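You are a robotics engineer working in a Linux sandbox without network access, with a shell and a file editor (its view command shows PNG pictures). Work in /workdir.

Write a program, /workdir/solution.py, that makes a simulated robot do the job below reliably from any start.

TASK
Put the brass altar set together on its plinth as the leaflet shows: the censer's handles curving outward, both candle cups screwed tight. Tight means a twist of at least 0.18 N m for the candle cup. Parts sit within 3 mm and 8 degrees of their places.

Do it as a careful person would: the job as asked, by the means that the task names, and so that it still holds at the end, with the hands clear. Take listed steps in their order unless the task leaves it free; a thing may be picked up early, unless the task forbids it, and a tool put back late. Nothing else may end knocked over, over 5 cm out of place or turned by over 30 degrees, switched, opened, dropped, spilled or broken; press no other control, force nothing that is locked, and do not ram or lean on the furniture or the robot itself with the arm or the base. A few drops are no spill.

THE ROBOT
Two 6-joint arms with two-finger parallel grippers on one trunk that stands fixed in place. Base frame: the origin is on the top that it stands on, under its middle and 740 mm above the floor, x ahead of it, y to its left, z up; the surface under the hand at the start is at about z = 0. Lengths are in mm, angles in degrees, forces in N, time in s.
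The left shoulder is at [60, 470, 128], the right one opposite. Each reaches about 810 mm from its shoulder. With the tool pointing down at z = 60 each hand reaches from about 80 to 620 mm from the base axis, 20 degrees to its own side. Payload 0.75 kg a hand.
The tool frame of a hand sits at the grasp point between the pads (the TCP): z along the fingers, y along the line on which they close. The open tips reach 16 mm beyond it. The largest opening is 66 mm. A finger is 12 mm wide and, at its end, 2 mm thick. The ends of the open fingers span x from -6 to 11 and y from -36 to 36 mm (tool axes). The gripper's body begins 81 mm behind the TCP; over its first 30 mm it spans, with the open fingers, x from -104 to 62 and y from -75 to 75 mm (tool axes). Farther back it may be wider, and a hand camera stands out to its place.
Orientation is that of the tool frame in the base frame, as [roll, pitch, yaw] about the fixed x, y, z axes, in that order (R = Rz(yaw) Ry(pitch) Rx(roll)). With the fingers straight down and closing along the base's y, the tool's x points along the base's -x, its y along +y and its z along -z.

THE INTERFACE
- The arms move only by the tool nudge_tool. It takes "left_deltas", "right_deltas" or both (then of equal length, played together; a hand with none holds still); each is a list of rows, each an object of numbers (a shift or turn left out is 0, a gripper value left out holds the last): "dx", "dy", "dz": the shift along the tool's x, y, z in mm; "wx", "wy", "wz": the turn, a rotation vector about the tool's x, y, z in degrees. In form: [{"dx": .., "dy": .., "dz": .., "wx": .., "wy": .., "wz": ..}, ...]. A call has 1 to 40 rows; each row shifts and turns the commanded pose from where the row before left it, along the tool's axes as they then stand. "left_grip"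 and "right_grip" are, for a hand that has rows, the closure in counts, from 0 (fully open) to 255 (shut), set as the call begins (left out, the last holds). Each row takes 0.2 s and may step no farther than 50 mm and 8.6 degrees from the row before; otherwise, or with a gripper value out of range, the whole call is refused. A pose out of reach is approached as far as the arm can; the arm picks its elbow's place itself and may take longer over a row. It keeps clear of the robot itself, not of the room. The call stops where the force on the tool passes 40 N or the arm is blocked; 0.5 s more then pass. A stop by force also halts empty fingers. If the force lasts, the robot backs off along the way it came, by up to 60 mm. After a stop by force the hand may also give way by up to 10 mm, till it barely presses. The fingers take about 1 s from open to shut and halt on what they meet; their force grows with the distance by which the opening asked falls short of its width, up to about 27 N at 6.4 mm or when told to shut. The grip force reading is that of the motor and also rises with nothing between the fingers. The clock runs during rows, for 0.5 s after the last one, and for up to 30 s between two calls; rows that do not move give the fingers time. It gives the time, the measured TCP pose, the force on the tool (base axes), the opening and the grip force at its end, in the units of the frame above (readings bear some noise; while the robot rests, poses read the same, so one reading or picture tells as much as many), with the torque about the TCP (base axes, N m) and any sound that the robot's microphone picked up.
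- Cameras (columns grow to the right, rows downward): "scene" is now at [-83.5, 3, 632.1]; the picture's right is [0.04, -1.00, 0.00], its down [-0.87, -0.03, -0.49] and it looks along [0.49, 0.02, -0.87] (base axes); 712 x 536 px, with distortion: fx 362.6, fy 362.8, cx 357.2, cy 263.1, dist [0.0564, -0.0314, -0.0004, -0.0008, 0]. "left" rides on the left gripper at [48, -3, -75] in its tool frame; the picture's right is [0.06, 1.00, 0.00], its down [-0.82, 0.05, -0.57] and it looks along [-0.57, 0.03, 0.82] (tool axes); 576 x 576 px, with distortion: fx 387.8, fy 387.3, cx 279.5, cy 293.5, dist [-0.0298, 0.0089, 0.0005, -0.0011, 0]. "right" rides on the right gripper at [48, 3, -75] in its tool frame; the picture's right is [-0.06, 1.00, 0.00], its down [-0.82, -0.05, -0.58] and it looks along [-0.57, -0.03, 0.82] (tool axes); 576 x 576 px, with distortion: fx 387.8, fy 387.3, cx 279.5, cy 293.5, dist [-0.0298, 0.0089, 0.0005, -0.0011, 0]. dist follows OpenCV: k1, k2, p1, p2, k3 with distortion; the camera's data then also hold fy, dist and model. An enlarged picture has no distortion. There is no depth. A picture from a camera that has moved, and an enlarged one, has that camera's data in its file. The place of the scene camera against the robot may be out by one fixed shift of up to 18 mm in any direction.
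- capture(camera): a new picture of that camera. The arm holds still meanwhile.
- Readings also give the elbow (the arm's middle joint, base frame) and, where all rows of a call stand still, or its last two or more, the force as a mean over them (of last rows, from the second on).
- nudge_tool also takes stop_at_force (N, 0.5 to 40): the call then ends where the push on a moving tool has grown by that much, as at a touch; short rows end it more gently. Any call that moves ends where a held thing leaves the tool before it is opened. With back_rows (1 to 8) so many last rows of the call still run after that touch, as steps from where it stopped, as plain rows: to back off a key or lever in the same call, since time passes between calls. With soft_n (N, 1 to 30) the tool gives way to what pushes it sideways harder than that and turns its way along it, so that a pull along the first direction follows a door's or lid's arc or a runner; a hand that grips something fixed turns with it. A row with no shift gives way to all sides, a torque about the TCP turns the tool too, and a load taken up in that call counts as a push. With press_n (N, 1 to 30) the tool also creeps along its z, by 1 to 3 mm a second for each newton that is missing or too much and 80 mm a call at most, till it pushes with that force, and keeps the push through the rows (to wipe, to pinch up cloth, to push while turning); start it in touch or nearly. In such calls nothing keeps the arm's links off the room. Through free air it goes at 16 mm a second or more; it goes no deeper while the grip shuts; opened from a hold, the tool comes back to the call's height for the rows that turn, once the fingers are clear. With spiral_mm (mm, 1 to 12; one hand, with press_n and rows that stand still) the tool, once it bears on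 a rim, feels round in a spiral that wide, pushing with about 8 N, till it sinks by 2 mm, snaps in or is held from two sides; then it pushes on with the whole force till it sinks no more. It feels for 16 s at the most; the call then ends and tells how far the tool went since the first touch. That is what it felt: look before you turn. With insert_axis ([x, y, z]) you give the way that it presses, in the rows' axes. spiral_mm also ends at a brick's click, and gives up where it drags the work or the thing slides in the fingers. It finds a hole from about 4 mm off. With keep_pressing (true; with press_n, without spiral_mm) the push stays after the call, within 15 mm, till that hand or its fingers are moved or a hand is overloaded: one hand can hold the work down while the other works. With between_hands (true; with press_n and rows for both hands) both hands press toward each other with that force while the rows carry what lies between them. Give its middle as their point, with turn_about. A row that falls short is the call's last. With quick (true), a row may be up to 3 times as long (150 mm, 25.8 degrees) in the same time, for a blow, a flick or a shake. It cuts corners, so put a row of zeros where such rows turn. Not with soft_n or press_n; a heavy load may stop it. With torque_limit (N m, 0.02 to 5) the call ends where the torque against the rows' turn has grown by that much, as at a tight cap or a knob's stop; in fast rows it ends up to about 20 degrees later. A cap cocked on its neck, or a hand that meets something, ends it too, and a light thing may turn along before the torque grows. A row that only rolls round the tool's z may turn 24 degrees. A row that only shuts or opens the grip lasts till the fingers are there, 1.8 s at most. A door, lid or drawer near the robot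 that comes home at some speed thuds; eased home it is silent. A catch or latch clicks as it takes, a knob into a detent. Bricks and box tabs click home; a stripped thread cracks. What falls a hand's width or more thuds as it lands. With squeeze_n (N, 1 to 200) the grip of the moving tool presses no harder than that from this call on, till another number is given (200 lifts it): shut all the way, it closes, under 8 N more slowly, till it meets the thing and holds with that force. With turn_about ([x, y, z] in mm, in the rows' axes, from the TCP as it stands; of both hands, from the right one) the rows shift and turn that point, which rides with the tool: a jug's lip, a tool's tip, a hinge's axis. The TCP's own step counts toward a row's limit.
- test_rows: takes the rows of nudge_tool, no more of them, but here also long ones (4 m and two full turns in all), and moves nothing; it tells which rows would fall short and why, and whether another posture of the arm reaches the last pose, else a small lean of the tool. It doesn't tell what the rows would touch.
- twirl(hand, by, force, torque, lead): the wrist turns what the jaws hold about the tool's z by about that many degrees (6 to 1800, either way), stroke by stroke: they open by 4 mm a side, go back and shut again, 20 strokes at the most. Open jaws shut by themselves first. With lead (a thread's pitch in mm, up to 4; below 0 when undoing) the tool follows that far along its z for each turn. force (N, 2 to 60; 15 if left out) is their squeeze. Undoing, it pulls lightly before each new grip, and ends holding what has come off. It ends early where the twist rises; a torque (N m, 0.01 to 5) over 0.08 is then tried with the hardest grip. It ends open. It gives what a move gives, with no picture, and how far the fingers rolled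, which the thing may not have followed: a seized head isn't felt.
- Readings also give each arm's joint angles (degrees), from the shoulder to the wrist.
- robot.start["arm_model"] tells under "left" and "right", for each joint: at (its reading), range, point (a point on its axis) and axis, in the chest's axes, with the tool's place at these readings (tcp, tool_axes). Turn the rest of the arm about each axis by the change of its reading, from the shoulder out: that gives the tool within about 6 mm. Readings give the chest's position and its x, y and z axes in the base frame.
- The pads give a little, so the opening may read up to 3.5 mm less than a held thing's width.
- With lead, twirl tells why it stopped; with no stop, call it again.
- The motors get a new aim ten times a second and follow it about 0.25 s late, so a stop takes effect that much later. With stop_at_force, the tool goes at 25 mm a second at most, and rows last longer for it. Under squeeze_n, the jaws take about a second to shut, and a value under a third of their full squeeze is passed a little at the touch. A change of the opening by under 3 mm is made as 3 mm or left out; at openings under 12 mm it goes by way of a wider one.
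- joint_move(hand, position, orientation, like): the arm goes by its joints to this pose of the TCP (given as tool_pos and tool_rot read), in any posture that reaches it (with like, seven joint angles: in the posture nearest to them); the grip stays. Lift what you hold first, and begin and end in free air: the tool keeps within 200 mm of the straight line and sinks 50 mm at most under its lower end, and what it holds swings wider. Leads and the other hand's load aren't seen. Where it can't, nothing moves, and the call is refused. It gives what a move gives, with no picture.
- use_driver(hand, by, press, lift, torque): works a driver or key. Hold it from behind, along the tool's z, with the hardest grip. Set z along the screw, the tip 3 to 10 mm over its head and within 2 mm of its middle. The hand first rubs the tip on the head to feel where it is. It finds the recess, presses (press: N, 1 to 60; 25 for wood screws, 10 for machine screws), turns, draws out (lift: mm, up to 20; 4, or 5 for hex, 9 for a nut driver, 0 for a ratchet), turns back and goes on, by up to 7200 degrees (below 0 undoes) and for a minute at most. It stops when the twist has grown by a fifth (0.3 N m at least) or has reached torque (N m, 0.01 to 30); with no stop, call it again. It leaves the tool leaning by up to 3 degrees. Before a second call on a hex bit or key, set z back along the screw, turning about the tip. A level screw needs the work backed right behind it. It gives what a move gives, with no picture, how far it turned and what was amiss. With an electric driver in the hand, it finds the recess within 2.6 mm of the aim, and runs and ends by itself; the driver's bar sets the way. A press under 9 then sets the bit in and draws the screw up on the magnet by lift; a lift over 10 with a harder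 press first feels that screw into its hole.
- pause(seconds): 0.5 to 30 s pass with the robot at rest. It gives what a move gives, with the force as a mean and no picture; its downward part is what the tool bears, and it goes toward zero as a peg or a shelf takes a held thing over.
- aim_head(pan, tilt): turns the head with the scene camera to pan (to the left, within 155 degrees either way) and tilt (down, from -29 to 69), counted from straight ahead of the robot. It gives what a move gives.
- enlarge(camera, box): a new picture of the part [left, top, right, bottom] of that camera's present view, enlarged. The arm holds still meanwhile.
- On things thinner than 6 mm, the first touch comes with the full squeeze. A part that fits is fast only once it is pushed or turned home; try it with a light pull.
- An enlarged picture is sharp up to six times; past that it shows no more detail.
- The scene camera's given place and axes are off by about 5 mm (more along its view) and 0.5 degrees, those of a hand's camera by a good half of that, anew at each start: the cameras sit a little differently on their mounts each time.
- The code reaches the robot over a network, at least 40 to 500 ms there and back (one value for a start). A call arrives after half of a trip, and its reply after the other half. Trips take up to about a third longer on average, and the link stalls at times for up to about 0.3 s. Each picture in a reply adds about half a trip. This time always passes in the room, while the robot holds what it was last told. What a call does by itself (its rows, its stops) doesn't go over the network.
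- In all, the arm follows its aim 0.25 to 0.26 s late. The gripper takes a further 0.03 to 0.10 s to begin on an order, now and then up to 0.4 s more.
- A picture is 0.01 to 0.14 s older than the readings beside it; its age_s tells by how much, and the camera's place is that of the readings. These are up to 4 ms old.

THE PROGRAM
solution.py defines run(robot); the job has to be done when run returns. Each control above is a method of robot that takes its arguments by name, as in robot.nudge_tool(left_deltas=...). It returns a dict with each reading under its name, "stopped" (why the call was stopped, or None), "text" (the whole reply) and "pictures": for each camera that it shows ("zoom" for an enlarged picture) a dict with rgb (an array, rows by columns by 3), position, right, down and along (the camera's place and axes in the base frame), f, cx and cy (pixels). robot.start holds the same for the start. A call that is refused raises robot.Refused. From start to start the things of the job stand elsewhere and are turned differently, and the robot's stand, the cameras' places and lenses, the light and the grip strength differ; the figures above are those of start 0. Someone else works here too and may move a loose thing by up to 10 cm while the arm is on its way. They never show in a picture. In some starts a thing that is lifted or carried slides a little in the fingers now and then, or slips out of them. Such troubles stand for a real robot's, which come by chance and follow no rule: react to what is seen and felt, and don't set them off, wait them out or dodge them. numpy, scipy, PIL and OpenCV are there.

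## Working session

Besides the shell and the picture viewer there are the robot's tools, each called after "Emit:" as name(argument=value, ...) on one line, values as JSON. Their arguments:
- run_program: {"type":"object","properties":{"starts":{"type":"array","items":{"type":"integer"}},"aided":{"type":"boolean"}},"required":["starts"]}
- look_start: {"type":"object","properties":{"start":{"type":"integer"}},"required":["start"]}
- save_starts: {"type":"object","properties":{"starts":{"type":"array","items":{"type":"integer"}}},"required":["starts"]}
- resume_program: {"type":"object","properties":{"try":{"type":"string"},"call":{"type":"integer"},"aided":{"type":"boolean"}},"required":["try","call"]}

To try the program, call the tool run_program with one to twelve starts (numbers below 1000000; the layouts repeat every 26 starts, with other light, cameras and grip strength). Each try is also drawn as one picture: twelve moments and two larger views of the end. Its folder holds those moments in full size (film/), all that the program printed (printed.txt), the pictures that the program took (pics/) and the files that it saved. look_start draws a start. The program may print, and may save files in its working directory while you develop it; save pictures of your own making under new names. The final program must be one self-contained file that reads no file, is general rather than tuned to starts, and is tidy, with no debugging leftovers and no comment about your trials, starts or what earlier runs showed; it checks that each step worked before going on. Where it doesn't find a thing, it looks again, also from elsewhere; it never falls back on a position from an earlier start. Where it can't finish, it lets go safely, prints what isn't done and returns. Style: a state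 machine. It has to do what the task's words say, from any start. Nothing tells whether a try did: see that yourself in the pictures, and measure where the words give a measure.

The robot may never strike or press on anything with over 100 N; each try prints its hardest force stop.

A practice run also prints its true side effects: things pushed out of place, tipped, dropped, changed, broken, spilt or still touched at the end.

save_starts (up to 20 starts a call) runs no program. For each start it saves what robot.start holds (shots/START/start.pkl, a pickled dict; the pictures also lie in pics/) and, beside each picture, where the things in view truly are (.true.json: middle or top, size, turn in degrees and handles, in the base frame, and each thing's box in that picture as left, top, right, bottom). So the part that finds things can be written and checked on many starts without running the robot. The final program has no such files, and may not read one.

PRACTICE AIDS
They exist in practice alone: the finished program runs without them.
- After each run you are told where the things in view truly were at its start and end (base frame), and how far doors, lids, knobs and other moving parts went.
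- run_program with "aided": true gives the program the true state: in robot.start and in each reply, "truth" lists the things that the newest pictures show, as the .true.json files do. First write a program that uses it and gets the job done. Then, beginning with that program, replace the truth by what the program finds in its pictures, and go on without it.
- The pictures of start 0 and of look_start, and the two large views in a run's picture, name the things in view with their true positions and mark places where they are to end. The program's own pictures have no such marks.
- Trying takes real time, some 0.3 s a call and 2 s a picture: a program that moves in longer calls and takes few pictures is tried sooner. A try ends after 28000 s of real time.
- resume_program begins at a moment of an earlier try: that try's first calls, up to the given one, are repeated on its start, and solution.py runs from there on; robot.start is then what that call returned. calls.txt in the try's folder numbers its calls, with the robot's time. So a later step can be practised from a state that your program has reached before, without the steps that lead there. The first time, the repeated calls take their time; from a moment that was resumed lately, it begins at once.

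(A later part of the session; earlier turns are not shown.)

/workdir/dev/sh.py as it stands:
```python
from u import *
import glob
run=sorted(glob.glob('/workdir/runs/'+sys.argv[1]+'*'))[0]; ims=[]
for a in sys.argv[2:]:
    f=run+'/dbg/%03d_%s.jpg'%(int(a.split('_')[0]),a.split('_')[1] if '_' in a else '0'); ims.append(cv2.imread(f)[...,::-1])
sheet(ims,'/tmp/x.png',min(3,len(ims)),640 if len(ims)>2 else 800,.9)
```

```bash
cd /workdir && cat src/g_machine.py
```

```text
from f_planner import *


# ---------------------------------------------------------------- the job

# The pads square a part up, but it can slide and swing between them.
HELD_SIGMA = np.array([2.5, 0.3, 2.5, 0.4, 4.0, 1.0])
SLIDES = np.array([1, 0, 1, 0, 1, 0])
# The twist, in N m, by which a tight cup resists more than one that still runs on its thread.
TIGHT = 0.185
PATIENCE = 30
HEAD_AHEAD = (8, 58)
HEAD_TURNS = [(45, 58), (-40, 58), (0, 69), (0, 42)]
TABLE_PATCHES = [(430, 200), (430, -120), (200, 180), (200, -150), (520, 20), (380, 430), (380, -400)]


class Assembly:
    """The state machine: each state is a method that returns the next one."""

    def __init__(self, robot):
        self.robot, self.world = robot, World(robot)
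        self.arm = self.part = self.place = self.stroke = None
        self.moves, self.shunned, self.twists, self.tight = [], [], [], set()
        self.stops = [(arm, *stop) for arm in self.world.arms for stop in ((430, 5, 0), (370, 10, 50), (330, 0, -50))]
        self.progress = self.tries = self.searches = self.attempts = self.fumbles = self.hard_strokes = 0
        self.just_surveyed = False

    def run(self):
        state = self.begin
        while state:
            state = self.step(state)

    def step(self, state):
        """Runs a state; whatever goes wrong in it leads to recovery, while patience lasts."""
        try:
            return state()
        except Exception as trouble:
            print(f"Trouble in '{state.__name__}': {trouble}")
            self.tries += 1
            return self.recover if self.tries < PATIENCE + 12 else self.report

    # ------------------------------------------------------------ moving

    def other(self, arm):
        return self.world.arms[arm is self.world.arms[0]]

    def travel(self, arm, goal):
        """Takes the hand to a pose, straight or by way of its home, with a wide berth if there is one."""
        room = Room(self.world, arm)
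        for margin, stops in itertools.product((22, 7), ([arm.pose, goal], [arm.pose, home_of(arm), goal])):
            ways = [room.way(start, end, margin) for start, end in zip(stops, stops[1:])]
            if None not in ways:
                pace = 30 if self.tries < 5 else 15
                legs = [arm.sweep(leg, pace) for corners in ways for leg in zip(corners, corners[1:])]
                arm.follow(np.vstack(legs), still=2)
                return arm.anchor()
        raise Trouble(f"no clear way for the {arm.side} arm")

    def park(self, *arms):
        """Takes hands home, and opens the empty ones so that their cameras see between the fingers."""
        for arm in sorted(arms, key=lambda arm: arm.load is not None):
            if gap(arm.pose, home_of(arm))[0] > 60:
                self.travel(arm, home_of(arm))
            if not arm.load and arm.opening < FULL_OPENING - 8:
                arm.grip(FULL_OPENING)

    def point_camera(self, arm, target, distance, lean=0, roll=0):
        """Takes the hand to where its camera sees a point a little above the fingers."""
        goals = []
        for more in (0, 10, 20, 35):
            T = spin("z", heading(target - arm.shoulder[:3, 3])) @ spin("y", 180 - lean - more) @ spin("z", roll)
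            goals.append(pose(p=target - apply(T @ arm.camera.T, distance * unit((0, -0.15, 1)))) @ T)
        self.park(self.other(arm))
        self.travel(arm, min(goals, key=lambda T: strain(arm.solve(T))))

    def survey_by_hand(self, target, distance):
        arm = self.world.arms[int(target[1] < 0)]
        self.point_camera(arm, target, distance, roll=(0, 50, -50)[self.tries % 3])
        self.world.survey(arm.camera.view())

    def lower(self, tool_at, depth):
        """Lowers the held part until it sticks or is pushed aside; tool_at gives the tool's pose for its height."""
        arm, stalls = self.arm, 0
        height = (arm.pose - tool_at(0))[2, 3]
        while stalls < 2 and height > 0.8:
            step = 10 if 12 < height < depth - 8 and not stalls else 4
            arm.glide(tool_at(max(height - step, -0.5 - stalls)), 2.5, free=False)
            last, height = height, (arm.pose - tool_at(0))[2, 3]
            aside = np.hypot(*((arm.pose - tool_at(height)) @ arm.load.T)[:2, 3])
            stalls = stalls + 1 if last - height < 0.5 or aside > 2.2 else 0

    # ------------------------------------------------------------ holding

    def shut_on(self, arm, width):
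        arm.grip(0)
        if not (arm.pinching and -4.5 < arm.opening - width < 2):
            raise Trouble(f"the fingers have not closed on the {self.part.kind.name}")

    def hold(self, arm, part_pose, tool_pose):
        """From now on the part moves with the hand, which was to take it at the given tool pose."""
        self.arm, arm.load, self.fumbles = arm, self.part, 0
        pinch, planned = arm.pose @ pose(p=PINCH), tool_pose @ pose(p=PINCH)
        miss = from_twist(to_twist(inverse(pinch) @ planned) * SLIDES)
        self.world.attach(self.part, arm.tool, pinch @ miss @ inverse(planned) @ part_pose, HELD_SIGMA, pinch)

    def lift(self):
        """Frees the held part from the seat that it is in, or from whatever it lies among."""
        arm, engaged = self.arm, self.world.engaged(self.part)
        goal = shift(z=max(25, engaged + 10)) @ arm.pose if engaged else Room(self.world, arm).way_out(arm.pose)
        arm.glide(goal, 6, free=not engaged)

    def allow_slide(self, scale):
        self.world.belief.loosen(self.part, HELD_SIGMA * np.maximum(SLIDES, 0.5) * scale, self.arm.pose @ pose(p=PINCH))

    def find_in_hand(self):
        """Finds the held part in the hand's picture, also where it has slid or swung between the pads."""
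        part, held, view = self.part, self.part.T, self.arm.camera.view()
        for scale, angle in [(1, 0)] + [(2.5, angle) for angle in (0, 20, -20, 45, -45, 70, -70)] * self.arm.pinching:
            part.T = pose(p=PINCH) @ spin("y", angle) @ pose(p=-PINCH) @ held
            self.world.belief.reset(part, HELD_SIGMA * scale, self.arm.pose @ pose(p=PINCH))
            if part in self.world.look([view], [part]):
                return
        part.T = held
        raise Trouble(f"the {part.kind.name} is not seen in the hand")

    def tool_for(self, wanted):
        """The tool pose that gives the held part a pose."""
        return nearest_copy(self.part.kind, wanted, self.part.world) @ inverse(self.part.T)

    def tool_over(self, height):
        """The tool pose that holds the part at a height over its seat, a little aside if the middle keeps failing."""
        aside = 0.55 * np.sqrt(max(self.attempts - 1, 0)) * np.exp(2.4j * self.attempts)
        return self.tool_for(self.world.seat(self.place) @ shift(aside.real, aside.imag, height))

    def tool_on_cup(self, turn, press=0.0):
        return pose(p=apply(self.part.world, CUP.pinches[0].point) - UP * press) @ spin("z", turn) @ self.stroke.grasp

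    def swing_round(self, start, end):
        """Turns the open hand about the cup."""
        turns = np.linspace(start, end, 2 + int(abs(end - start) / 7))
        self.arm.follow(self.arm.solve(np.array([self.tool_on_cup(turn) for turn in turns])))

    def turn_cup(self):
        """Turns the gripped cup step by step while feeling the twist: how far it got, and whether the cup resisted.

        The hand leans lightly on the cup, which keeps the foot in its frame. The stroke also ends where the twist
        is very high or has been high for long, before the pads can slide off."""
        arm, stroke = self.arm, self.stroke
        turn, gripped, felt = stroke.first, arm.opening, []
        press = (self.tool_on_cup(turn) - arm.pose)[2, 3] + 2
        while turn > stroke.last and arm.opening > gripped - 1:
            turn -= 3 if len(felt) < 3 or np.mean(felt[-3:]) > TIGHT / 4 else 9
            arm.follow(arm.solve(self.tool_on_cup(turn, press)[None]))
            self.twists.append(arm.twist)
            felt.append(arm.twist - np.clip(np.median(self.twists), 0.03, 0.09))
            means = np.convolve([0, 0] + felt, np.ones(3) / 3)[2:-2]
            if felt[-1] > 1.4 * TIGHT or means[-1] >= TIGHT or len(felt) > 8 and means[-8:].min() > 0.6 * TIGHT:
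                return turn, True
        return turn, False

    def look_at_seat(self, with_bearer=False):
        """Looks from three sides at the part near its place, and tells how far it is from its seat."""
        world, part = self.world, self.part
        point = part.world[:3, 3] + UP * min(part.mesh.middle[2], 20) / 2
        radius = max(part.mesh.radius + 15, 60)
        cameras = (world.eye, self.other(self.arm).camera)
        seen = world.look_at_set([self.arm.camera.view()] + [camera.closeup(point, radius) for camera in cameras], [part])
        if part not in seen:
            raise Trouble(f"the {part.kind.name} is not where it should be")
        bearer = world.bearer(self.place)
        if with_bearer and not any(bearer in thing.chain() for thing in seen):
            if bearer.parent and self.tries > 6:
                world.forget(bearer)
            raise Trouble(f"the seat of the {self.place} is not where it should be")
        return world.offset(self.place, part)

    def undone(self):
        """The places that are empty, and those whose cups are not tight."""
        seated = self.world.seated
        return [name for name, place in PLACES.items()
                if name not in seated or place.kind is CUP and seated[name] not in self.tight]

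    # ------------------------------------------------------------ states: getting to know the table

    def begin(self):
        for arm in self.world.arms:
            arm.follow(arm.sweep([arm.joints, *arm.line(arm.pose, home_of(arm), 100)], 30), still=2)
            self.world.locate_camera(arm)
        return self.survey

    def survey(self):
        """Brings what is known of the table up to date, with both arms out of the way."""
        world = self.world
        self.park(*world.arms)
        self.robot.aim_head(pan=HEAD_AHEAD[0], tilt=HEAD_AHEAD[1])
        view = world.overview()
        if world.plinth:
            world.follow_plinth(view)
        world.drop_vanished(view)
        world.survey(view)
        self.just_surveyed = True
        return self.calibrate if self.stops and world.plinth else self.choose

    def calibrate(self):
        """Looks at the table from several postures, which shows the errors of the arms and the cameras."""
        world = self.world
        arm, *stop = self.stops.pop(0)
        self.point_camera(arm, world.plinth.middle + (0, np.sign(arm.shoulder[1, 3]) * 60, 0), *stop)
        world.look([arm.camera.view()], [world.plinth] + world.all_of(BLOCK) + world.loose())
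        if self.stops:
            return self.calibrate
        for leaflet in world.all_of(LEAFLET):
            world.forget(leaflet)
        return self.survey

    def search(self):
        """Looks for what is missing from one more place: first with the head, then with the hands."""
        world = self.world
        for part in [part for part in world.loose() if part.quality < 0.8 and not self.searches]:
            world.forget(part)
        turn = self.searches % (len(HEAD_TURNS) + len(TABLE_PATCHES))
        self.searches += 1
        if turn < len(HEAD_TURNS):
            self.park(*world.arms)
            self.robot.aim_head(pan=HEAD_TURNS[turn][0], tilt=HEAD_TURNS[turn][1])
        else:
            self.survey_by_hand(np.r_[TABLE_PATCHES[turn - len(HEAD_TURNS)], 0], 400)
        world.survey(world.overview())
        return self.survey

    def examine(self):
        """Takes a fresh look, from near by, at a part for which there seems to be no way."""
        parts = self.world.loose(PLACES[self.undone()[0]].kind)
        part = parts[self.tries // 2 % len(parts)]
        self.world.forget(part)
        self.survey_by_hand(part.middle, 260)
        return self.survey

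    def choose(self):
        """Plans the next step of the leaflet."""
        world, undone = self.world, self.undone()
        if len(PLACES) - len(undone) > self.progress:
            self.progress, self.tries, self.searches, self.shunned = len(PLACES) - len(undone), 0, 0, []
        self.tries += 1
        if any(arm.load for arm in world.arms):
            return self.decide
        if not undone:
            return self.inspect
        if self.tries > PATIENCE:
            return self.finish
        kind = PLACES[undone[0]].kind
        self.place = next((name for name in undone if name in world.seated), None)
        if self.place and kind is CUP:
            return self.reach_for_cup
        if not world.plinth or not world.loose(kind):
            return self.search
        self.moves = rescue(world) if not self.progress and self.tries < PATIENCE / 2 else []
        if self.moves:
            return self.reach
        in_the_way = [part for part in world.loose(kind) if overlap(part, world.plinth)]
        for parts in filter(None, (in_the_way, world.loose(kind))):
            self.moves = Route(world, parts, world.open_places(kind), self.shunned).moves
            if self.moves:
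                return self.reach
        return self.search if self.tries % 2 and len(world.all_of(kind)) < kind.count else self.examine

    # ------------------------------------------------------------ states: taking a part

    def reach(self):
        """Brings the open hand before the part, and makes sure that all is still as planned."""
        world, move = self.world, self.moves[0]
        self.arm, self.part = arm, part = move.arm, move.subject
        to_part, doubt = inverse(part.world), world.belief.doubt(part, arm.camera)
        self.park(self.other(arm))
        self.travel(arm, arm.backed(move.tool_pose, standoff(part.mesh, to_part @ move.tool_pose) + 40 * (doubt > 4)))
        arm.grip(move.opening)
        just_surveyed, self.just_surveyed = self.just_surveyed, False
        if not just_surveyed and world.drop_vanished(world.overview()):
            return self.survey
        views = [arm.camera.view(), world.eye.closeup(part.middle, part.mesh.radius + 30)]
        fussy = self.tries < PATIENCE / 2
        if world.look_closely(views, part) < (0.35 if fussy else 0.05):
            world.forget(part)
            world.survey(arm.camera.view())
            return self.survey
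        correction = part.world @ to_part
        self.moves[0] = move._replace(part_pose=correction @ move.part_pose, tool_pose=correction @ move.tool_pose)
        distance, angle = gap(self.moves[0].tool_pose, move.tool_pose)
        as_planned = distance < 4 and angle < 6 and doubt <= 4 if fussy else angle < 20
        return self.grasp if as_planned else self.choose

    def grasp(self):
        arm, part, move = self.arm, self.part, self.moves[0]
        arm.glide(arm.backed(move.tool_pose, standoff(part.mesh, inverse(part.world) @ move.tool_pose) - FINGERTIP), 6)
        if arm.creep(move.tool_pose):
            arm.settle(move.tool_pose, tolerance=0.8, tries=3)
        if gap(arm.pose, move.tool_pose)[0] > 8:
            raise Trouble(f"the hand does not get to the {part.kind.name}")
        self.shut_on(arm, move.width)
        self.hold(arm, move.part_pose, move.tool_pose)
        self.lift()
        self.find_in_hand()
        return self.decide

    def decide(self):
        """Plans on from the way in which the part is really held; a hold that keeps giving trouble is given up."""
        world, part = self.world, self.part
        due = self.tries < PATIENCE and self.fumbles < 2 and part.kind is PLACES[self.undone()[0]].kind
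        places = world.open_places(part.kind) if due else []
        self.moves = Route(world, [part], places, self.shunned).moves or [way_to_let_go(world, self.arm)]
        if self.moves[0] is None:
            self.moves = []
            raise Trouble(f"there is no way to go on with the {part.kind.name}")
        return {SEAT: self.carry, SET_DOWN: self.set_down, OFFER: self.hand_over}[self.moves[0].action]

    def set_down(self):
        world, arm, part, move = self.world, self.arm, self.part, self.moves[0]
        self.park(self.other(arm))
        self.travel(arm, shift(z=25) @ move.tool_pose)
        with suppress(Trouble):
            self.find_in_hand()
        rest = nearest_copy(part.kind, move.part_pose, part.world)
        goal = self.tool_for(rest)
        fingers, hand = height_of_hand(goal, move.opening)
        self.lower(lambda height: shift(z=height + max(0, 1 - fingers, 6 - hand)) @ goal, 8)
        arm.grip(move.opening)
        arm.load = None
        world.attach(part, None, rest, np.add(ON_THE_TABLE, UNWATCHED_SIGMA), pose(p=part.middle))
        arm.glide(arm.backed(arm.pose, standoff(part.mesh, inverse(rest) @ arm.pose)), 6)
        if part in world.look([arm.camera.view()], [part]):
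            return self.choose
        world.forget(part)
        return self.survey

    def hand_over(self):
        world, part, (offer, receive) = self.world, self.part, self.moves[:2]
        giver, taker = offer.arm, receive.arm
        grasp = inverse(offer.tool_pose @ part.T) @ receive.tool_pose
        self.park(taker)
        self.travel(giver, offer.tool_pose)
        self.find_in_hand()
        taker.grip(receive.opening)
        self.travel(taker, taker.backed(part.world @ grasp, 50))
        for back in (28, 0):
            self.allow_slide(0.2)
            if part not in world.look([taker.camera.view(), giver.camera.view()], [part]):
                raise Trouble(f"the {part.kind.name} is not where it is offered")
            taker.glide(part.world @ grasp @ shift(z=-back), 5)
        taker.settle(part.world @ grasp, tolerance=0.7, tries=4)
        self.shut_on(taker, receive.width)
        giver.load = None
        self.hold(taker, part.world, part.world @ grasp)
        giver.grip(offer.opening)
        giver.glide(giver.backed(giver.pose, 50), 6)
        self.park(giver)
        self.find_in_hand()
        return self.decide

    # ------------------------------------------------------------ states: seating a part

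    def carry(self):
        move = self.moves[0]
        self.place, self.attempts = move.subject, 0
        self.park(self.other(self.arm))
        self.travel(self.arm, shift(z=PLACES[self.place].depth + HOVER) @ move.tool_pose)
        self.allow_slide(1)
        return self.align

    def align(self):
        """Brings the part just over its seat, until one more look no longer changes what is known."""
        depth = PLACES[self.place].depth
        for _ in range(5):
            self.allow_slide(0.2)
            before = self.world.offset(self.place, self.part)
            after = self.look_at_seat(with_bearer=True)
            distance, angle = gap(self.tool_over(0), self.moves[0].tool_pose)
            if distance > 12 or angle > 12:
                return self.choose
            near = after[2] < depth + 9 and np.abs(after - before).max() < 1.5
            self.arm.settle(self.tool_over(depth + (3.5 if near else 6)), self.part.T[:3, 3], 0.4 if near else 1.0)
            if near:
                return self.insert
        raise Trouble(f"the {self.part.kind.name} does not keep still")

    def insert(self):
        depth = PLACES[self.place].depth
        self.lower(self.tool_over, depth)
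        self.allow_slide(0.4)
        height = self.look_at_seat()[2]
        self.attempts += 1
        if height < min(depth - 3.5, 2.5) or height < depth - 4 and self.attempts > 2:
            return self.release
        if self.attempts > 12:
            raise Trouble(f"the {self.part.kind.name} does not go in")
        if height < depth - 4:
            self.arm.glide(self.tool_over(height + 1.5), free=False)
            return self.insert
        self.arm.glide(shift(z=max(depth + 5 - height, 3)) @ self.arm.pose, free=False)
        return self.align

    def release(self):
        """Lets go, draws back and checks that the part has stayed in its seat."""
        world, arm, part, name = self.world, self.arm, self.part, self.place
        arm.grip(self.moves[0].opening)
        arm.load, self.moves = None, []
        world.take_in(name, part)
        arm.glide(arm.backed(arm.pose, standoff(part.mesh, inverse(part.world) @ arm.pose)), 6)
        with suppress(Trouble):
            self.look_at_seat()
            if world.sits(name, part):
                return self.choose
        world.forget(part)
        return self.survey

    # ------------------------------------------------------------ states: screwing a cup tight

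    def reach_for_cup(self):
        self.part, self.moves, self.twists = self.world.seated[self.place], [], []
        self.attempts = self.hard_strokes = 0
        self.stroke = best_stroke(self.world, self.part)
        if self.stroke is None:
            raise Trouble("neither hand can turn the cup")
        self.arm = arm = self.stroke.arm
        self.park(self.other(arm))
        self.travel(arm, arm.backed(self.tool_on_cup(self.stroke.middle), 45))
        arm.grip(opening_for(CUP.pinches[0].width))
        self.look_at_seat()
        arm.glide(self.tool_on_cup(self.stroke.middle), 5)
        self.swing_round(self.stroke.middle, self.stroke.first)
        return self.screw

    def screw(self):
        """One stroke. The cup has to resist twice running, each time in a fresh grip."""
        arm, stroke, width = self.arm, self.stroke, CUP.pinches[0].width
        arm.anchor()
        self.world.belief.loosen(self.part, RELEASED_SIGMA * 0.3)
        self.look_at_seat()
        arm.settle(self.tool_on_cup(stroke.first), tolerance=0.7, tries=3)
        self.shut_on(arm, width)
        turn, resisted = self.turn_cup()
        arm.grip(opening_for(width))
        self.hard_strokes = self.hard_strokes + 1 if resisted else self.hard_strokes * (stroke.first - turn < 25)
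        self.attempts += 1
        done = self.hard_strokes == 2
        self.swing_round(turn, stroke.middle if done else stroke.first)
        if not done and (len(self.twists) > 600 or self.attempts > 70):
            raise Trouble("the cup does not get tight")
        return self.leave_cup if done else self.screw

    def leave_cup(self):
        """A cup that resists and has sunk by the length of its thread is tight."""
        self.arm.glide(self.arm.backed(self.arm.pose, 45), 6)
        self.world.belief.loosen(self.part, RELEASED_SIGMA * 0.5)
        if self.look_at_seat()[2] > -THREAD * 0.65:
            raise Trouble("the cup resists before it is down")
        self.tight.add(self.part)
        return self.choose

    # ------------------------------------------------------------ states: trouble and the end

    def recover(self):
        """Frees the hands from whatever they were at, and finds out what they still hold."""
        world = self.world
        self.shunned += self.moves[:1]
        self.moves, self.fumbles = [], self.fumbles + 1
        for arm in world.arms:
            if arm is self.arm:
                world.belief.loosen(arm.linkage, np.multiply(LINKAGE_SIGMA, 0.07))
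            if arm.load and not arm.pinching:
                world.forget(arm.load)
                arm.load = None
            if arm.pinching and not arm.load:
                arm.grip(opening_for(arm.opening))
            if not arm.load and Room(world, arm).in_transit(arm.pose) < 15:
                with suppress(Trouble):
                    arm.glide(arm.backed(arm.pose, 50), 6)
        if self.arm and self.arm.load:
            for action in (self.lift, self.find_in_hand):
                with suppress(Trouble):
                    action()
        elif self.part in world.loose():
            world.forget(self.part)
        return self.survey

    def inspect(self):
        """Checks the whole set once more with the hands clear of it; what has left its seat is done again."""
        world = self.world
        self.park(*world.arms)
        cameras = (world.eye, *(arm.camera for arm in world.arms))
        views = [camera.closeup(world.plinth.middle + UP * 70, 200) for camera in cameras]
        topmost = {name: part for name, part in world.seated.items() if part.kind in (LID, HANDLE, CUP)}
        seen = world.look_at_set(views, topmost.values())
        for part in [part for name, part in topmost.items() if part in seen and not world.sits(name, part)]:
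            world.forget(part)
        world.drop_vanished(views[0])
        return self.survey if self.undone() and self.tries < PATIENCE else self.report

    def finish(self):
        self.park(*self.world.arms)
        return self.report

    def report(self):
        print("Not done: " + ", ".join(self.undone()) if self.undone() else "The altar set is together.")
        return None


def run(robot):
    Assembly(robot).run()
```

```bash
cd /workdir && cat src/d_arm.py; cat dev/tr.sh
```

```text
from c_vision import *


# ---------------------------------------------------------------- the arms

class Trouble(Exception):
    """A step did not go as planned."""


UPPER_ARM = np.array([59.55, 0.0, 300.0])
FOREARM, WRIST_TO_TOOL = 300.0, 199.8
JOINT_EASE = np.array([(-145, -72, 63, -105, 38, -135), (145, 42, 143, 105, 100, 135)], float)
JOINT_LIMITS = np.array([(-165, -92, 28, -165, 18, -165), (165, 64, 168, 165, 120, 165)], float)
JOINT_STOPS = JOINT_LIMITS + [[-9], [5.5]]
MOST_TRIM = np.array([0.3, 0.7, 1.0, 0.5, 0.6, 0.5])
TOUCH = 7.5
ARM_BASE = Mesh("black", lathe([(104, -128), (104, -118), (70, -54), (55, 30)], 16), spacing=8)
UPPER_LINK = Mesh("black", stack([(z, -35, x, -52, 52) for z, x in ((-30, 35), (240, 35), (270, 90), (335, 90))]),
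                  spacing=15)
FORE_LINK = Mesh("black", loft([(70, 100, -30), (70, 90, 130), (60, 80, 330)]), spacing=15)

# How far things may be from where they are read: the joints, the shoulder's place and tilt, two lengths, the tool.
LINKAGE_SIGMA = [2.5] * 6 + [2.5] * 3 + [0.6] * 2 + [2.5] * 2 + [1.2] * 3
SLACK_SIGMA = [0.4] * 3 + [0.12] * 3
MOUNT_SIGMA = [2.5, 2.5, 5.0] + [0.3] * 3


def link_poses(joints, lengths=(0.0, 0.0)):
    """The upper arm, the forearm and the tool, seen from the shoulder."""
    a, s, e, r, p, t = np.moveaxis(joints, -1, 0)
    upper = spin("z", a) @ spin("y", s)
    fore = upper @ shift(UPPER_ARM[0], 0, UPPER_ARM[2] + lengths[0]) @ spin("y", e)
    wrist = fore @ shift(z=FOREARM + lengths[1]) @ spin("z", r) @ spin("y", p) @ spin("z", t)
    return upper, fore, wrist @ shift(z=WRIST_TO_TOOL)


def joints_for(T):
    """The joint angles for tool poses seen from the shoulder; the arm is stretched where they are out of reach."""
    wrist = T[..., :3, 3] - WRIST_TO_TOOL * T[..., :3, 2]
    upper, offset = np.linalg.norm(UPPER_ARM), np.arctan2(UPPER_ARM[0], UPPER_ARM[2])
    bend = np.arccos(np.clip((np.sum(wrist ** 2, axis=-1) - upper ** 2 - FOREARM ** 2) / (2 * upper * FOREARM), -1, 1))
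    lean = np.arctan2(np.hypot(wrist[..., 0], wrist[..., 1]), wrist[..., 2])
    lean = lean - np.arctan2(FOREARM * np.sin(bend), upper + FOREARM * np.cos(bend))
    a, s, e = heading(wrist), np.degrees(lean - offset), np.degrees(bend + offset)
    M = inverse(spin("z", a) @ spin("y", s + e)) @ T
    p = np.degrees(np.arccos(np.clip(M[..., 2, 2], -1, 1)))
    return np.stack([a, s, e, heading(M[..., :2, 2]), p, 180 - heading(M[..., 2, :2]) % 360], axis=-1)


def strain(joints):
    """A cost that grows towards the joints' limits and is infinite beyond them."""
    costs = ((joints - np.clip(joints, *JOINT_EASE)) / (20, 20, 25, 60, 20, 30)) ** 2
    within = np.all(joints == np.clip(joints, *JOINT_LIMITS), axis=-1)
    return np.where(within, np.sum(costs * np.maximum(costs, 1), axis=-1), np.inf)


class Linkage(Frame):
    """Where the tool is, given the joints' readings and the small errors of the arm."""

    size = len(LINKAGE_SIGMA)

    def __init__(self, shoulder):
        super().__init__(shoulder)
        self.shoulder, self.joints, self.errors = shoulder, np.zeros(6), np.zeros(self.size)

    def poses(self, joints, errors=None):
        errors = self.errors if errors is None else errors
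        base = self.shoulder @ from_twist(np.r_[errors[6:11], 0])
        upper, fore, tool = link_poses(joints + errors[:6], errors[11:13])
        return base @ upper, base @ fore, base @ tool @ pose(p=errors[13:])

    def solve(self, T):
        """The readings at which the tool truly has the given poses."""
        base = self.shoulder @ from_twist(np.r_[self.errors[6:11], 0])
        wanted = joints_for(inverse(base) @ T @ pose(p=-self.errors[13:]))
        longer = link_poses(wanted, self.errors[11:13])[2]
        return 2 * wanted - joints_for(longer) - self.errors[:6]

    def turn(self, joints):
        self.joints, self.T, self.known_levers = joints, self.poses(joints)[2], None

    def move(self, step):
        levers = self.known_levers
        self.errors = self.errors + step
        self.turn(self.joints)
        self.known_levers = levers

    def levers(self):
        if self.known_levers is None:
            moved = np.array([self.poses(self.joints, self.errors + step)[2] for step in np.eye(self.size) * 0.01])
            self.known_levers = to_twist(inverse(self.T) @ moved).T / 0.01
        return self.known_levers


class Arm:
    """One arm: its frames and bodies, and how it is moved despite the play of its joints."""

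    def __init__(self, robot, side, belief):
        self.robot, self.side, self.belief = robot, side, belief
        self.shoulder = pose(p=np.add(robot.start["chest position"], robot.start["arm_model"][side]["point"][1]).round())
        self.linkage = Linkage(self.shoulder)
        self.tool = Frame(np.eye(4), self.linkage)
        self.links = [Body(ARM_BASE, self.shoulder), Body(UPPER_LINK, np.eye(4)), Body(FORE_LINK, np.eye(4))]
        self.fingers = [Body(mesh, np.eye(4), self.tool) for mesh in FINGER_ENDS + FINGER_ROOTS]
        self.bodies = self.links + self.fingers + [Body(HAND, np.eye(4), self.tool)]
        mount = inverse(self.read_pose(robot.start)) @ camera_pose(robot.start["pictures"][side])
        self.camera = Camera(robot, side, mount, self.tool)
        for frame, sigma in ((self.linkage, LINKAGE_SIGMA), (self.tool, SLACK_SIGMA), (self.camera, MOUNT_SIGMA)):
            belief.reset(frame, sigma)
        self.take(robot.start)
        self.aim, self.aim_known = self.joints, False
        self.trim = np.zeros((2, 6))
        self.load, self.shut = None, False

    @property
    def joints(self):
        return self.linkage.joints

    @property
    def pose(self):
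        return self.tool.world

    @property
    def pinching(self):
        return self.shut and self.opening > 2

    @property
    def twist(self):
        """The torque that resists a clockwise turn about the vertical, from its share in the wrist's last joint."""
        return np.dot(self.reply[self.side + "_torque"], self.pose[:3, 2]) / self.pose[2, 2]

    def read_pose(self, reply):
        turn = Rotation.from_euler("xyz", reply[self.side + "_tool_rot"], degrees=True)
        return pose(turn.as_matrix(), reply[self.side + "_tool_pos"])

    def place_fingers(self, opening):
        for finger, sign in zip(self.fingers, (1, -1, 1, -1)):
            finger.T = shift(y=sign * opening / 2)

    def take(self, reply):
        self.reply, self.opening = reply, reply[self.side + "_opening"]
        self.place_fingers(self.opening)
        joints = joints_for(inverse(self.shoulder) @ self.read_pose(reply))
        self.belief.fade(self.tool, np.exp(-np.linalg.norm(joints - self.joints) / 60), SLACK_SIGMA)
        self.linkage.turn(joints)
        self.links[1].T, self.links[2].T, _ = self.linkage.poses(joints)

    def solve(self, T):
        return self.linkage.solve(T @ inverse(self.tool.T))

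    def call(self, control, **arguments):
        """Runs one of the robot's controls; a stop or a refusal is trouble."""
        try:
            self.take(getattr(self.robot, control)(**arguments))
        except self.robot.Refused as refusal:
            raise Trouble(f"{control} was refused: {refusal}")
        if self.reply["stopped"] or "out of reach" in self.reply["text"]:
            self.aim_known = False
        if self.reply["stopped"]:
            raise Trouble(f"the {self.side} arm was stopped: {self.reply['stopped']}")

    def play_band(self, joints):
        """How far the aim leads each joint while it turns backwards, and while it turns forwards."""
        reach = (spin("y", joints[1])[0, :3] @ UPPER_ARM + FOREARM * np.sin(np.radians(joints[1] + joints[2]))) / 400
        return self.trim + [(-0.12, -0.1 - 2.1 * reach, -0.6, -0.17, -0.27, -0.17),
                            (0.14, 0.55 - 0.85 * reach, 0.3, 0.17, 0.2, 0.15)]

    def anchor(self):
        """Gives the arm an absolute aim where it stands, since rows only add to the last aim and so do their errors."""
        aim = self.aim
        if not self.aim_known:
            self.aim, aim = self.joints, self.joints + self.play_band(self.joints).mean(0)
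        T = self.shoulder @ link_poses(aim)[2]
        with suppress(Trouble):
            self.call("joint_move", hand=self.side, position=T[:3, 3].tolist(), like=self.reply[self.side + "_joint angles"],
                      orientation=Rotation.from_matrix(T[:3, :3]).as_euler("xyz", degrees=True).tolist())
            self.aim, self.aim_known = aim, True

    def follow(self, path, still=1):
        """Takes the joints through the given readings, one to a row, and tells which way each went last."""
        if not self.aim_known:
            self.anchor()
        aims, last, lead, ways = [self.aim], self.joints, self.aim - self.joints, np.zeros(6, int)
        for joints in path:
            moving = np.abs(joints - last) > 0.04
            ways, last = np.where(moving, np.sign(joints - last), ways), np.where(moving, joints, last)
            backwards, forwards = self.play_band(joints)
            aim = joints + np.select([ways > 0, ways < 0], [forwards, backwards], lead)
            distance, angle = gap(*link_poses(np.array([aims[-1], aim]))[2])
            aims += list(np.linspace(aims[-1], aim, 2 + int(max(distance / 42, angle / 7.5)))[1:])
        poses = link_poses(np.array(aims + aims[-1:] * still))[2]
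        rows = [dict(zip(("dx", "dy", "dz", "wx", "wy", "wz"), row))
                for row in to_twist(inverse(poses[:-1]) @ poses[1:]).tolist()]
        for first in range(0, len(rows), 40):
            self.call("nudge_tool", **{self.side + "_deltas": rows[first:first + 40]})
            self.aim = aims[min(first + 40, len(aims) - 1)]
        if gap(*link_poses(np.array([self.joints, last]))[2])[0] > 25:
            self.aim_known = False
            raise Trouble(f"the {self.side} arm has not followed its way")
        return ways

    def line(self, start, goal, pace):
        """Readings that take the tool straight from one pose to another, so many millimetres apart."""
        distance, angle = gap(start, goal)
        steps = 1 + int(max(distance, 4 * angle) / pace)
        return self.solve(np.array([blend(start, goal, f) for f in np.arange(1, steps + 1) / steps]))

    @staticmethod
    def sweep(corners, pace, ease=True):
        """Readings that lead through corners, the tool at most so many millimetres apart.

        With ease they go gently at both ends and where the arm is stretched, as friction then reads like a push."""
        dense = np.vstack([np.linspace(a, b, 12, endpoint=False) for a, b in zip(corners, corners[1:])] + [corners[-1]])
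        poses = link_poses(dense)[2]
        distance, angle = gap(poses[:-1], poses[1:])
        steps = np.maximum.reduce([distance, 4.5 * angle, 4.5 * np.abs(np.diff(dense, axis=0)).max(1)])
        along = np.r_[0, np.cumsum(steps * np.interp(dense[1:, 2], (40, 65), (3 if ease else 1, 1)))]
        ramp = np.cumsum(np.minimum(pace, (4 if ease else pace) * 1.7 ** np.arange(200.0).clip(0, 20)))
        half = np.r_[ramp[ramp < along[-1] / 2 - 2], along[-1] / 2]
        places = np.r_[half, along[-1] - half[-2::-1], along[-1]]
        return np.array([np.interp(places, along, column) for column in dense.T]).T

    def can_glide(self, start, goal):
        path = self.line(start, goal, 5)
        return np.all((path > JOINT_STOPS[0]) & (path < JOINT_STOPS[1]))

    def backed(self, T, distance):
        """The tool pose drawn back along the fingers, by the distance or as far as the joints allow."""
        poses = (T @ shift(z=-back) for back in np.arange(distance, 0, -8))
        return next((goal for goal in poses if self.can_glide(T, goal)), T)

    def glide(self, goal, pace=4.0, free=True):
        """Moves the tool straight to a pose; in free air, what it misses by improves the play bands."""
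        if not self.can_glide(blend(self.pose, goal, 0.8), goal):
            raise Trouble(f"the {self.side} arm cannot go straight there")
        path = self.line(self.pose, goal, pace)
        ways = self.follow(path)
        if free and self.aim_known:
            self.trim += np.clip(path[-1] - self.joints, -1, 1) * np.where(ways == [[-1], [1]], 0.4, 0.15 * np.abs(ways))
            self.trim = np.clip(self.trim, -MOST_TRIM, MOST_TRIM)

    def creep(self, goal):
        """Glides along the fingers to a pose in ever smaller steps; tells whether it got there without touching down."""
        unloaded = max(self.reply[self.side + "_force"][2], 4)
        for back in (13, 9, 6, 4, 2, 0):
            self.glide(goal @ shift(z=-back), 5, free=back > 9)
            excess = self.reply[self.side + "_force"][2] - unloaded - TOUCH
            if excess > 0:
                self.glide(shift(z=1 + excess / 5) @ self.pose, free=False)
                return False
        return True

    def settle(self, goal, point=PINCH, tolerance=0.5, tries=6):
        """Glides until a point of the tool is close enough to where the goal has it, and tells how close."""
        for attempt in range(tries + 1):
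            miss = apply(goal, point) - apply(self.pose, point)
            miss = np.linalg.norm(miss * (1, 1, 0.3))
            if attempt == tries or miss < tolerance * (1 + 0.15 * attempt) and gap(goal, self.pose)[1] < 1:
                return miss
            self.glide(goal)

    def grip(self, opening):
        counts, self.shut = int(np.clip(255 * (1 - opening / FULL_OPENING), 0, 255)), opening == 0
        self.call("nudge_tool", **{self.side + "_deltas": [{"dx": 0.0}], self.side + "_grip": counts})
#!/bin/bash
# tr.sh RUN from to [lines]
awk -v a=$2 -v b=$3 '/^\[/{n=substr($1,2)+0} n>=a&&n<=b' /workdir/runs/$1*/trace.txt | grep -v "push\|\] choose\|\] survey\|\] decide\|look.*plinth" | cut -c1-${5:-130} | head -${4:-40}
```

```bash
cd /workdir && dev/tr.sh 029_start148 1150 1215 50 170; echo; dev/tr.sh 029_start137 175 215 40 170; echo; dev/tr.sh 029_start146 330 400 50 170
```

```text
[1180 1858s 3099r] screw 
      offset [0.6 0.1 -2.2 1.7 -0.6 -0.0]
      shut 25.8 of 26.6 force 32.8
Trouble in 'screw': the left arm was stopped: stopped in row 3 (left hand): the force on the tool passed its limit at 40 N (the readings are from after the stop); the com
      twist 3 5 8 5 11 10 10 7 6 4 7 8 3 5 4 4 2 5 5 7 5 0 4 2 0 8
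[1213 1901s 3224r] recover 

[176 335s 428r] release 
      offset [0.3 0.3 -0.3 0.1 -0.0 -0.1]
[181 343s 438r] reach take:l40 seat:l40 bowl
   look 30 s1.9 bowl:80/99 
[188 360s 451r] grasp 
      shut 0.0 of 56 force 19.5
Trouble in 'grasp': the fingers have not closed on the censer bowl
[199 382s 468r] recover 
   forget bowl [120.7 -227.5 36.1]
   found bowl q0.94 [191.4 -254.7 36.0] tilt 0
[206 398s 488r] reach take:r30 seat:r30 bowl
   look 32 s3.6 bowl:73/96 
[211 408s 504r] grasp 
      shut 55.7 of 56 force 25.6
   look 33 s0.3 bowl:83 

[334 492s 726r] grasp 
      shut 8.0 of 11.5 force 26.1
   look 50 s2.0  NOT handle
   look 51 s2.4  NOT handle
   look 52 s2.3 handle:60 
[347 508s 744r] hand_over offe:r81 rece:l61 seat:l30 first handle
   look 53 s0.6 handle:62 
   look 54 s1.7  NOT handle
Trouble in 'hand_over': the censer handle is not where it is offered
[356 530s 766r] recover 
   look 55 s0.1 handle:0 
[365 547s 785r] hand_over offe:r82 rece:l83 seat:l30 first handle
   look 57 s0.9 handle:66 
   look 58 s6.4 handle:61/0 
   look 59 s1.1  NOT handle
Trouble in 'hand_over': the censer handle is not where it is offered
[376 566s 808r] recover 
   look 60 s1.6 handle:22 
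[385 584s 832r] set_down set :r12 None
   look 62 s3.0 handle:65 
   look 63 s3.6  NOT handle
   forget handle [265.0 -75.0 24.9]
   found handle q0.88 [268.6 -56.1 5.8] tilt 90
```

```bash
cd /workdir/dev && cat t82.py; python t82.py 029_start148 left 1176 1216 | cut -c1-190; grep -n "stroke" ../runs/029_start148/trace.txt
```

```text
"""t82.py RUN side from to: the calls with the arm's readings"""
import pickle,glob,sys,numpy as np
L=pickle.load(open(glob.glob('/workdir/runs/'+sys.argv[1]+'*')[0]+'/log.pkl','rb')); s=sys.argv[2]
for i in range(int(sys.argv[3]),int(sys.argv[4])):
    n,k,r=L[i]
    if s+'_force' not in r or n in('capture','enlarge'): continue
    rows=k.get(s+'_deltas',[]); d=np.sum([[x.get(c,0) for c in('dx','dy','dz')] for x in rows],0).round(1) if rows else ''
    print(i,n[:5],len(rows),d,r[s+'_tool_pos'],r[s+'_tool_rot'],'J',r[s+'_joint angles'],'F',r[s+'_force'],r[s+'_opening'],(r.get('stopped') or '')[:60])
1176 nudge 3 [ 0.1 -0.5 -0. ] [370.3, 246.4, 157.4] [178.4, 0.8, 68.5] J [35.6, 4.7, 0.0, 97.9, 0.4, 75.7, -76.0] F [3.2, -5.4, 14.2] 25.0 
1177 nudge 3 [ 0.1 -0.5  0.7] [370.1, 246.6, 157.1] [178.3, 0.6, 59.4] J [35.6, 4.6, 0.0, 98.0, 0.4, 75.7, -85.1] F [-0.9, -0.9, 13.6] 25.0 
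1178 nudge 1 [0. 0. 0.] [370.2, 247.4, 153.4] [178.4, 0.3, 59.2] J [35.6, 4.7, 0.0, 98.6, 0.1, 75.1, -85.2] F [1.5, -1.3, 5.2] 41.0 
1179 nudge 37 [  5.6  18.9 -17.2] [369.4, 252.7, 161.1] [-179.7, -1.9, -57.6] J [34.8, 3.6, 0.0, 98.6, 0.5, 75.9, 157.0] F [11.1, -6.9, 3.0] 41.0 
1180 joint 0  [369.2, 252.7, 161.0] [-179.7, -1.9, -57.7] J [34.9, 3.5, 0.0, 98.6, 0.5, 75.9, 157.0] F [11.2, -5.8, 2.0] 41.0 
1184 nudge 2 [-1.4 -0.3 13.8] [369.6, 253.3, 157.7] [-179.6, -1.4, -57.7] J [34.9, 4.0, 0.0, 98.8, 0.2, 75.7, 157.2] F [1.5, 0.3, 4.2] 41.0 
1185 nudge 1 [0. 0. 0.] [369.3, 253.1, 156.8] [-179.6, -1.3, -57.6] J [35.0, 4.0, 0.0, 98.8, 0.1, 75.7, 157.3] F [-0.6, 1.8, 3.2] 25.8 
1186 nudge 2 [-1.3 -0.7 -9.5] [369.2, 253.4, 157.0] [-179.4, -1.7, -60.6] J [34.9, 3.7, 0.0, 99.2, 0.2, 75.2, 154.2] F [10.6, -8.7, 4.6] 25.6 
1187 nudge 2 [ 0.3 -0.3 12.9] [369.3, 253.3, 156.8] [-179.3, -1.8, -63.2] J [34.9, 3.7, 0.0, 99.3, 0.2, 75.1, 151.6] F [2.4, -2.2, 11.6] 25.6 
1188 nudge 2 [-0.  -0.2  0. ] [369.5, 253.4, 156.7] [-179.2, -1.8, -66.0] J [34.8, 3.7, 0.0, 99.3, 0.3, 75.0, 148.7] F [-0.9, 1.1, 8.1] 25.6 
1189 nudge 3 [ 3.4 -2.9 -5.1] [370.4, 253.1, 156.9] [-179.1, -1.7, -75.6] J [34.7, 3.9, 0.0, 99.0, 0.4, 75.2, 138.9] F [-10.5, 5.7, -1.1] 25.6 
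1190 nudge 3 [-3.3  1.9  5. ] [370.8, 253.2, 156.8] [-178.8, -1.5, -84.5] J [34.7, 3.9, 0.0, 99.0, 0.4, 75.2, 130.0] F [-4.0, 2.4, 4.0] 25.6 
1191 nudge 3 [ 0.1 -0.5  0. ] [371.5, 253.6, 156.6] [-178.5, -1.2, -93.4] J [34.7, 4.0, 0.0, 98.9, 0.3, 75.2, 121.2] F [-3.3, 1.7, 6.8] 25.6 
1192 nudge 3 [-0.3  0.1  0.7] [371.8, 253.6, 156.6] [-178.3, -1.0, -102.5] J [34.6, 4.0, 0.0, 98.9, 0.3, 75.1, 112.0] F [2.8, -3.1, 10.3] 25.6 
1193 nudge 3 [ 2.1 -5.6 -5.7] [372.0, 253.5, 156.8] [-178.0, -0.7, -111.6] J [34.6, 4.0, 0.0, 98.9, 0.3, 75.1, 102.9] F [-7.4, 3.5, -0.2] 25.6 
1194 nudge 3 [-0.3  0.2  0. ] [372.9, 253.0, 156.7] [-178.0, -0.4, -120.6] J [34.6, 4.1, 0.0, 98.7, 0.3, 75.2, 93.9] F [-6.2, 3.1, 0.5] 25.6 
1195 nudge 3 [-0.1 -0.1  0.5] [373.5, 252.7, 156.7] [-178.0, -0.1, -129.6] J [34.6, 4.3, 0.0, 98.5, 0.4, 75.3, 84.8] F [-7.2, 3.3, 1.4] 25.6 
1196 nudge 3 [0.6 3.7 4.6] [373.6, 252.5, 156.6] [-178.0, 0.1, -138.3] J [34.5, 4.3, 0.0, 98.5, 0.4, 75.2, 76.1] F [4.5, -4.2, 8.8] 25.6 
1197 nudge 3 [ 1.5 -0.6  0.5] [373.7, 252.2, 156.6] [-177.9, 0.5, -147.5] J [34.6, 4.3, 0.0, 98.5, 0.4, 75.1, 67.0] F [3.7, -2.8, 11.0] 25.6 
1198 nudge 3 [-2.1 -5.  -5.5] [374.5, 251.4, 156.7] [-178.4, 0.6, -156.3] J [34.6, 4.8, 0.0, 97.9, 0.4, 75.6, 58.2] F [-10.0, 8.1, -3.8] 25.6 
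1199 nudge 3 [2.4 2.9 4.6] [374.5, 251.0, 156.5] [-178.5, 0.9, -165.4] J [34.7, 4.8, 0.0, 97.9, 0.4, 75.6, 49.1] F [4.2, -2.8, 12.6] 25.6 
1200 nudge 3 [-0.1 -0.4  0.4] [374.6, 250.7, 156.5] [-178.5, 1.2, -174.7] J [34.7, 4.8, 0.0, 97.9, 0.4, 75.5, 39.9] F [2.0, -1.7, 9.3] 25.6 
1201 nudge 3 [ 0.1 -0.6  0. ] [374.5, 250.2, 156.5] [-178.8, 1.5, 176.1] J [34.8, 4.8, 0.0, 97.9, 0.3, 75.4, 30.8] F [6.7, -4.4, 14.2] 25.6 
1202 nudge 3 [ 0.1 -0.5  0. ] [374.1, 249.8, 156.4] [-179.0, 1.7, 167.3] J [34.9, 4.8, 0.0, 97.9, 0.3, 75.4, 22.0] F [4.1, -2.9, 12.0] 25.6 
1203 nudge 3 [ 0.2 -0.4  0.2] [373.8, 249.4, 156.4] [-179.2, 1.9, 158.4] J [34.9, 4.8, 0.0, 97.9, 0.3, 75.3, 13.2] F [0.4, -1.0, 4.7] 25.6 
1204 nudge 3 [-4.1 -1.3 -5.3] [373.9, 248.9, 156.5] [-179.6, 1.7, 149.6] J [35.0, 5.0, 0.0, 97.6, 0.3, 75.7, 4.5] F [-4.7, 3.6, 0.0] 25.6 
1205 nudge 3 [ 4.2 -0.4  5. ] [373.5, 248.5, 156.4] [-179.8, 1.8, 140.3] J [35.1, 4.9, 0.0, 97.8, 0.3, 75.6, -4.7] F [5.5, -3.7, 11.7] 25.6 
1206 nudge 3 [ 0.  -0.4  0. ] [373.4, 248.0, 156.3] [179.9, 1.9, 131.5] J [35.1, 4.9, 0.0, 97.8, 0.3, 75.5, -13.5] F [6.7, -4.8, 14.2] 25.6 
1207 nudge 3 [ 0.  -0.5  0. ] [373.0, 247.6, 156.3] [179.5, 1.8, 122.1] J [35.3, 4.9, 0.0, 97.8, 0.2, 75.5, -22.6] F [1.4, -0.8, 9.8] 25.6 
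1208 nudge 3 [-0.3 -1.2  0.4] [372.5, 247.3, 156.5] [179.3, 1.7, 113.7] J [35.3, 4.9, 0.0, 97.9, 0.2, 75.5, -31.1] F [7.3, -4.0, 15.9] 25.6 
1209 nudge 3 [ 0.  -0.5  0.3] [372.2, 247.2, 156.4] [179.1, 1.6, 104.4] J [35.3, 4.8, 0.0, 97.9, 0.3, 75.5, -40.4] F [3.5, -2.1, 12.9] 25.6 
1210 nudge 3 [  1.   -0.5 -13.9] [371.8, 247.0, 156.4] [178.8, 1.4, 95.5] J [35.4, 4.8, 0.0, 97.9, 0.3, 75.5, -49.2] F [9.0, -6.8, -0.6] 25.6 
1211 nudge 3 [ 0.  -0.5  0. ] [370.9, 247.1, 156.7] [178.5, 1.3, 86.4] J [35.5, 4.6, 0.0, 98.2, 0.3, 75.4, -58.2] F [12.0, -8.6, 2.6] 25.6 
1212 nudge 3 [-0.1 -0.1 13.1] [370.6, 247.3, 157.4] [178.3, 1.1, 78.3] J [35.5, 4.4, 0.0, 98.2, 0.2, 75.4, -66.3] F [-4.2, 3.0, -1.6] 25.8 stopped in row 3 (left hand): the force on the tool
1213 nudge 1 [0. 0. 0.] [370.4, 247.4, 157.5] [178.4, 1.0, 78.7] J [35.5, 4.4, 0.0, 98.2, 0.2, 75.5, -65.9] F [-5.5, 3.5, -3.2] 39.8 
1214 joint 0  [370.5, 247.4, 157.7] [178.4, 1.0, 78.7] J [35.5, 4.4, 0.0, 98.1, 0.2, 75.5, -65.9] F [-0.3, 0.0, -2.8] 39.8 
1215 nudge 10 [ -1.6   2.7 -59.1] [371.9, 246.7, 209.3] [178.1, 1.2, 78.6] J [35.5, 3.2, 0.0, 89.7, 0.2, 84.8, -66.0] F [-0.4, -0.7, -8.0] 39.8 
406:      stroke right lean 10 510 320
508:      stroke left lean 0 480 240
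547:      stroke left lean 0 480 240
```

```bash
cd /workdir/dev && awk '/^\[/{n=substr($1,2)+0} n>=320&&n<=346' ../runs/029_start146/trace.txt | cut -c1-150; python sh.py 029_start146 49_0 50_0 52_0 53_0 54_0 54_1 58_0 62_0
```

```text
[324 466s 698r] choose 
[324 466s 707r] reach take:r41 offe:r64 rece:l61 seat:l30 first handle
   look 49 s2.1 handle:75/93 
[334 492s 726r] grasp 
      push [2.2 2.5 -2.9] miss [-0.5 1.2 1.3] F [-21.3 -2.9 2.6]
      push [1.3 0.6 -3.5] miss [0.1 -0.2 3.2] F [-19.7 -2.6 3.8]
      push [0.5 1.4 -4.7] miss [1.4 -0.9 3.6] F [4.4 -2.2 6.9]
      push [-0.9 2.1 -5.1] miss [1.1 -1.5 5.3] F [-19.0 -4.1 4.5]
      push [-0.6 2.6 -6.8] miss [1.3 -1.9 6.3] F [-19.9 -4.1 6.1]
      shut 8.0 of 11.5 force 26.1
   look 50 s2.0  NOT handle
   look 51 s2.4  NOT handle
   look 52 s2.3 handle:60 
```

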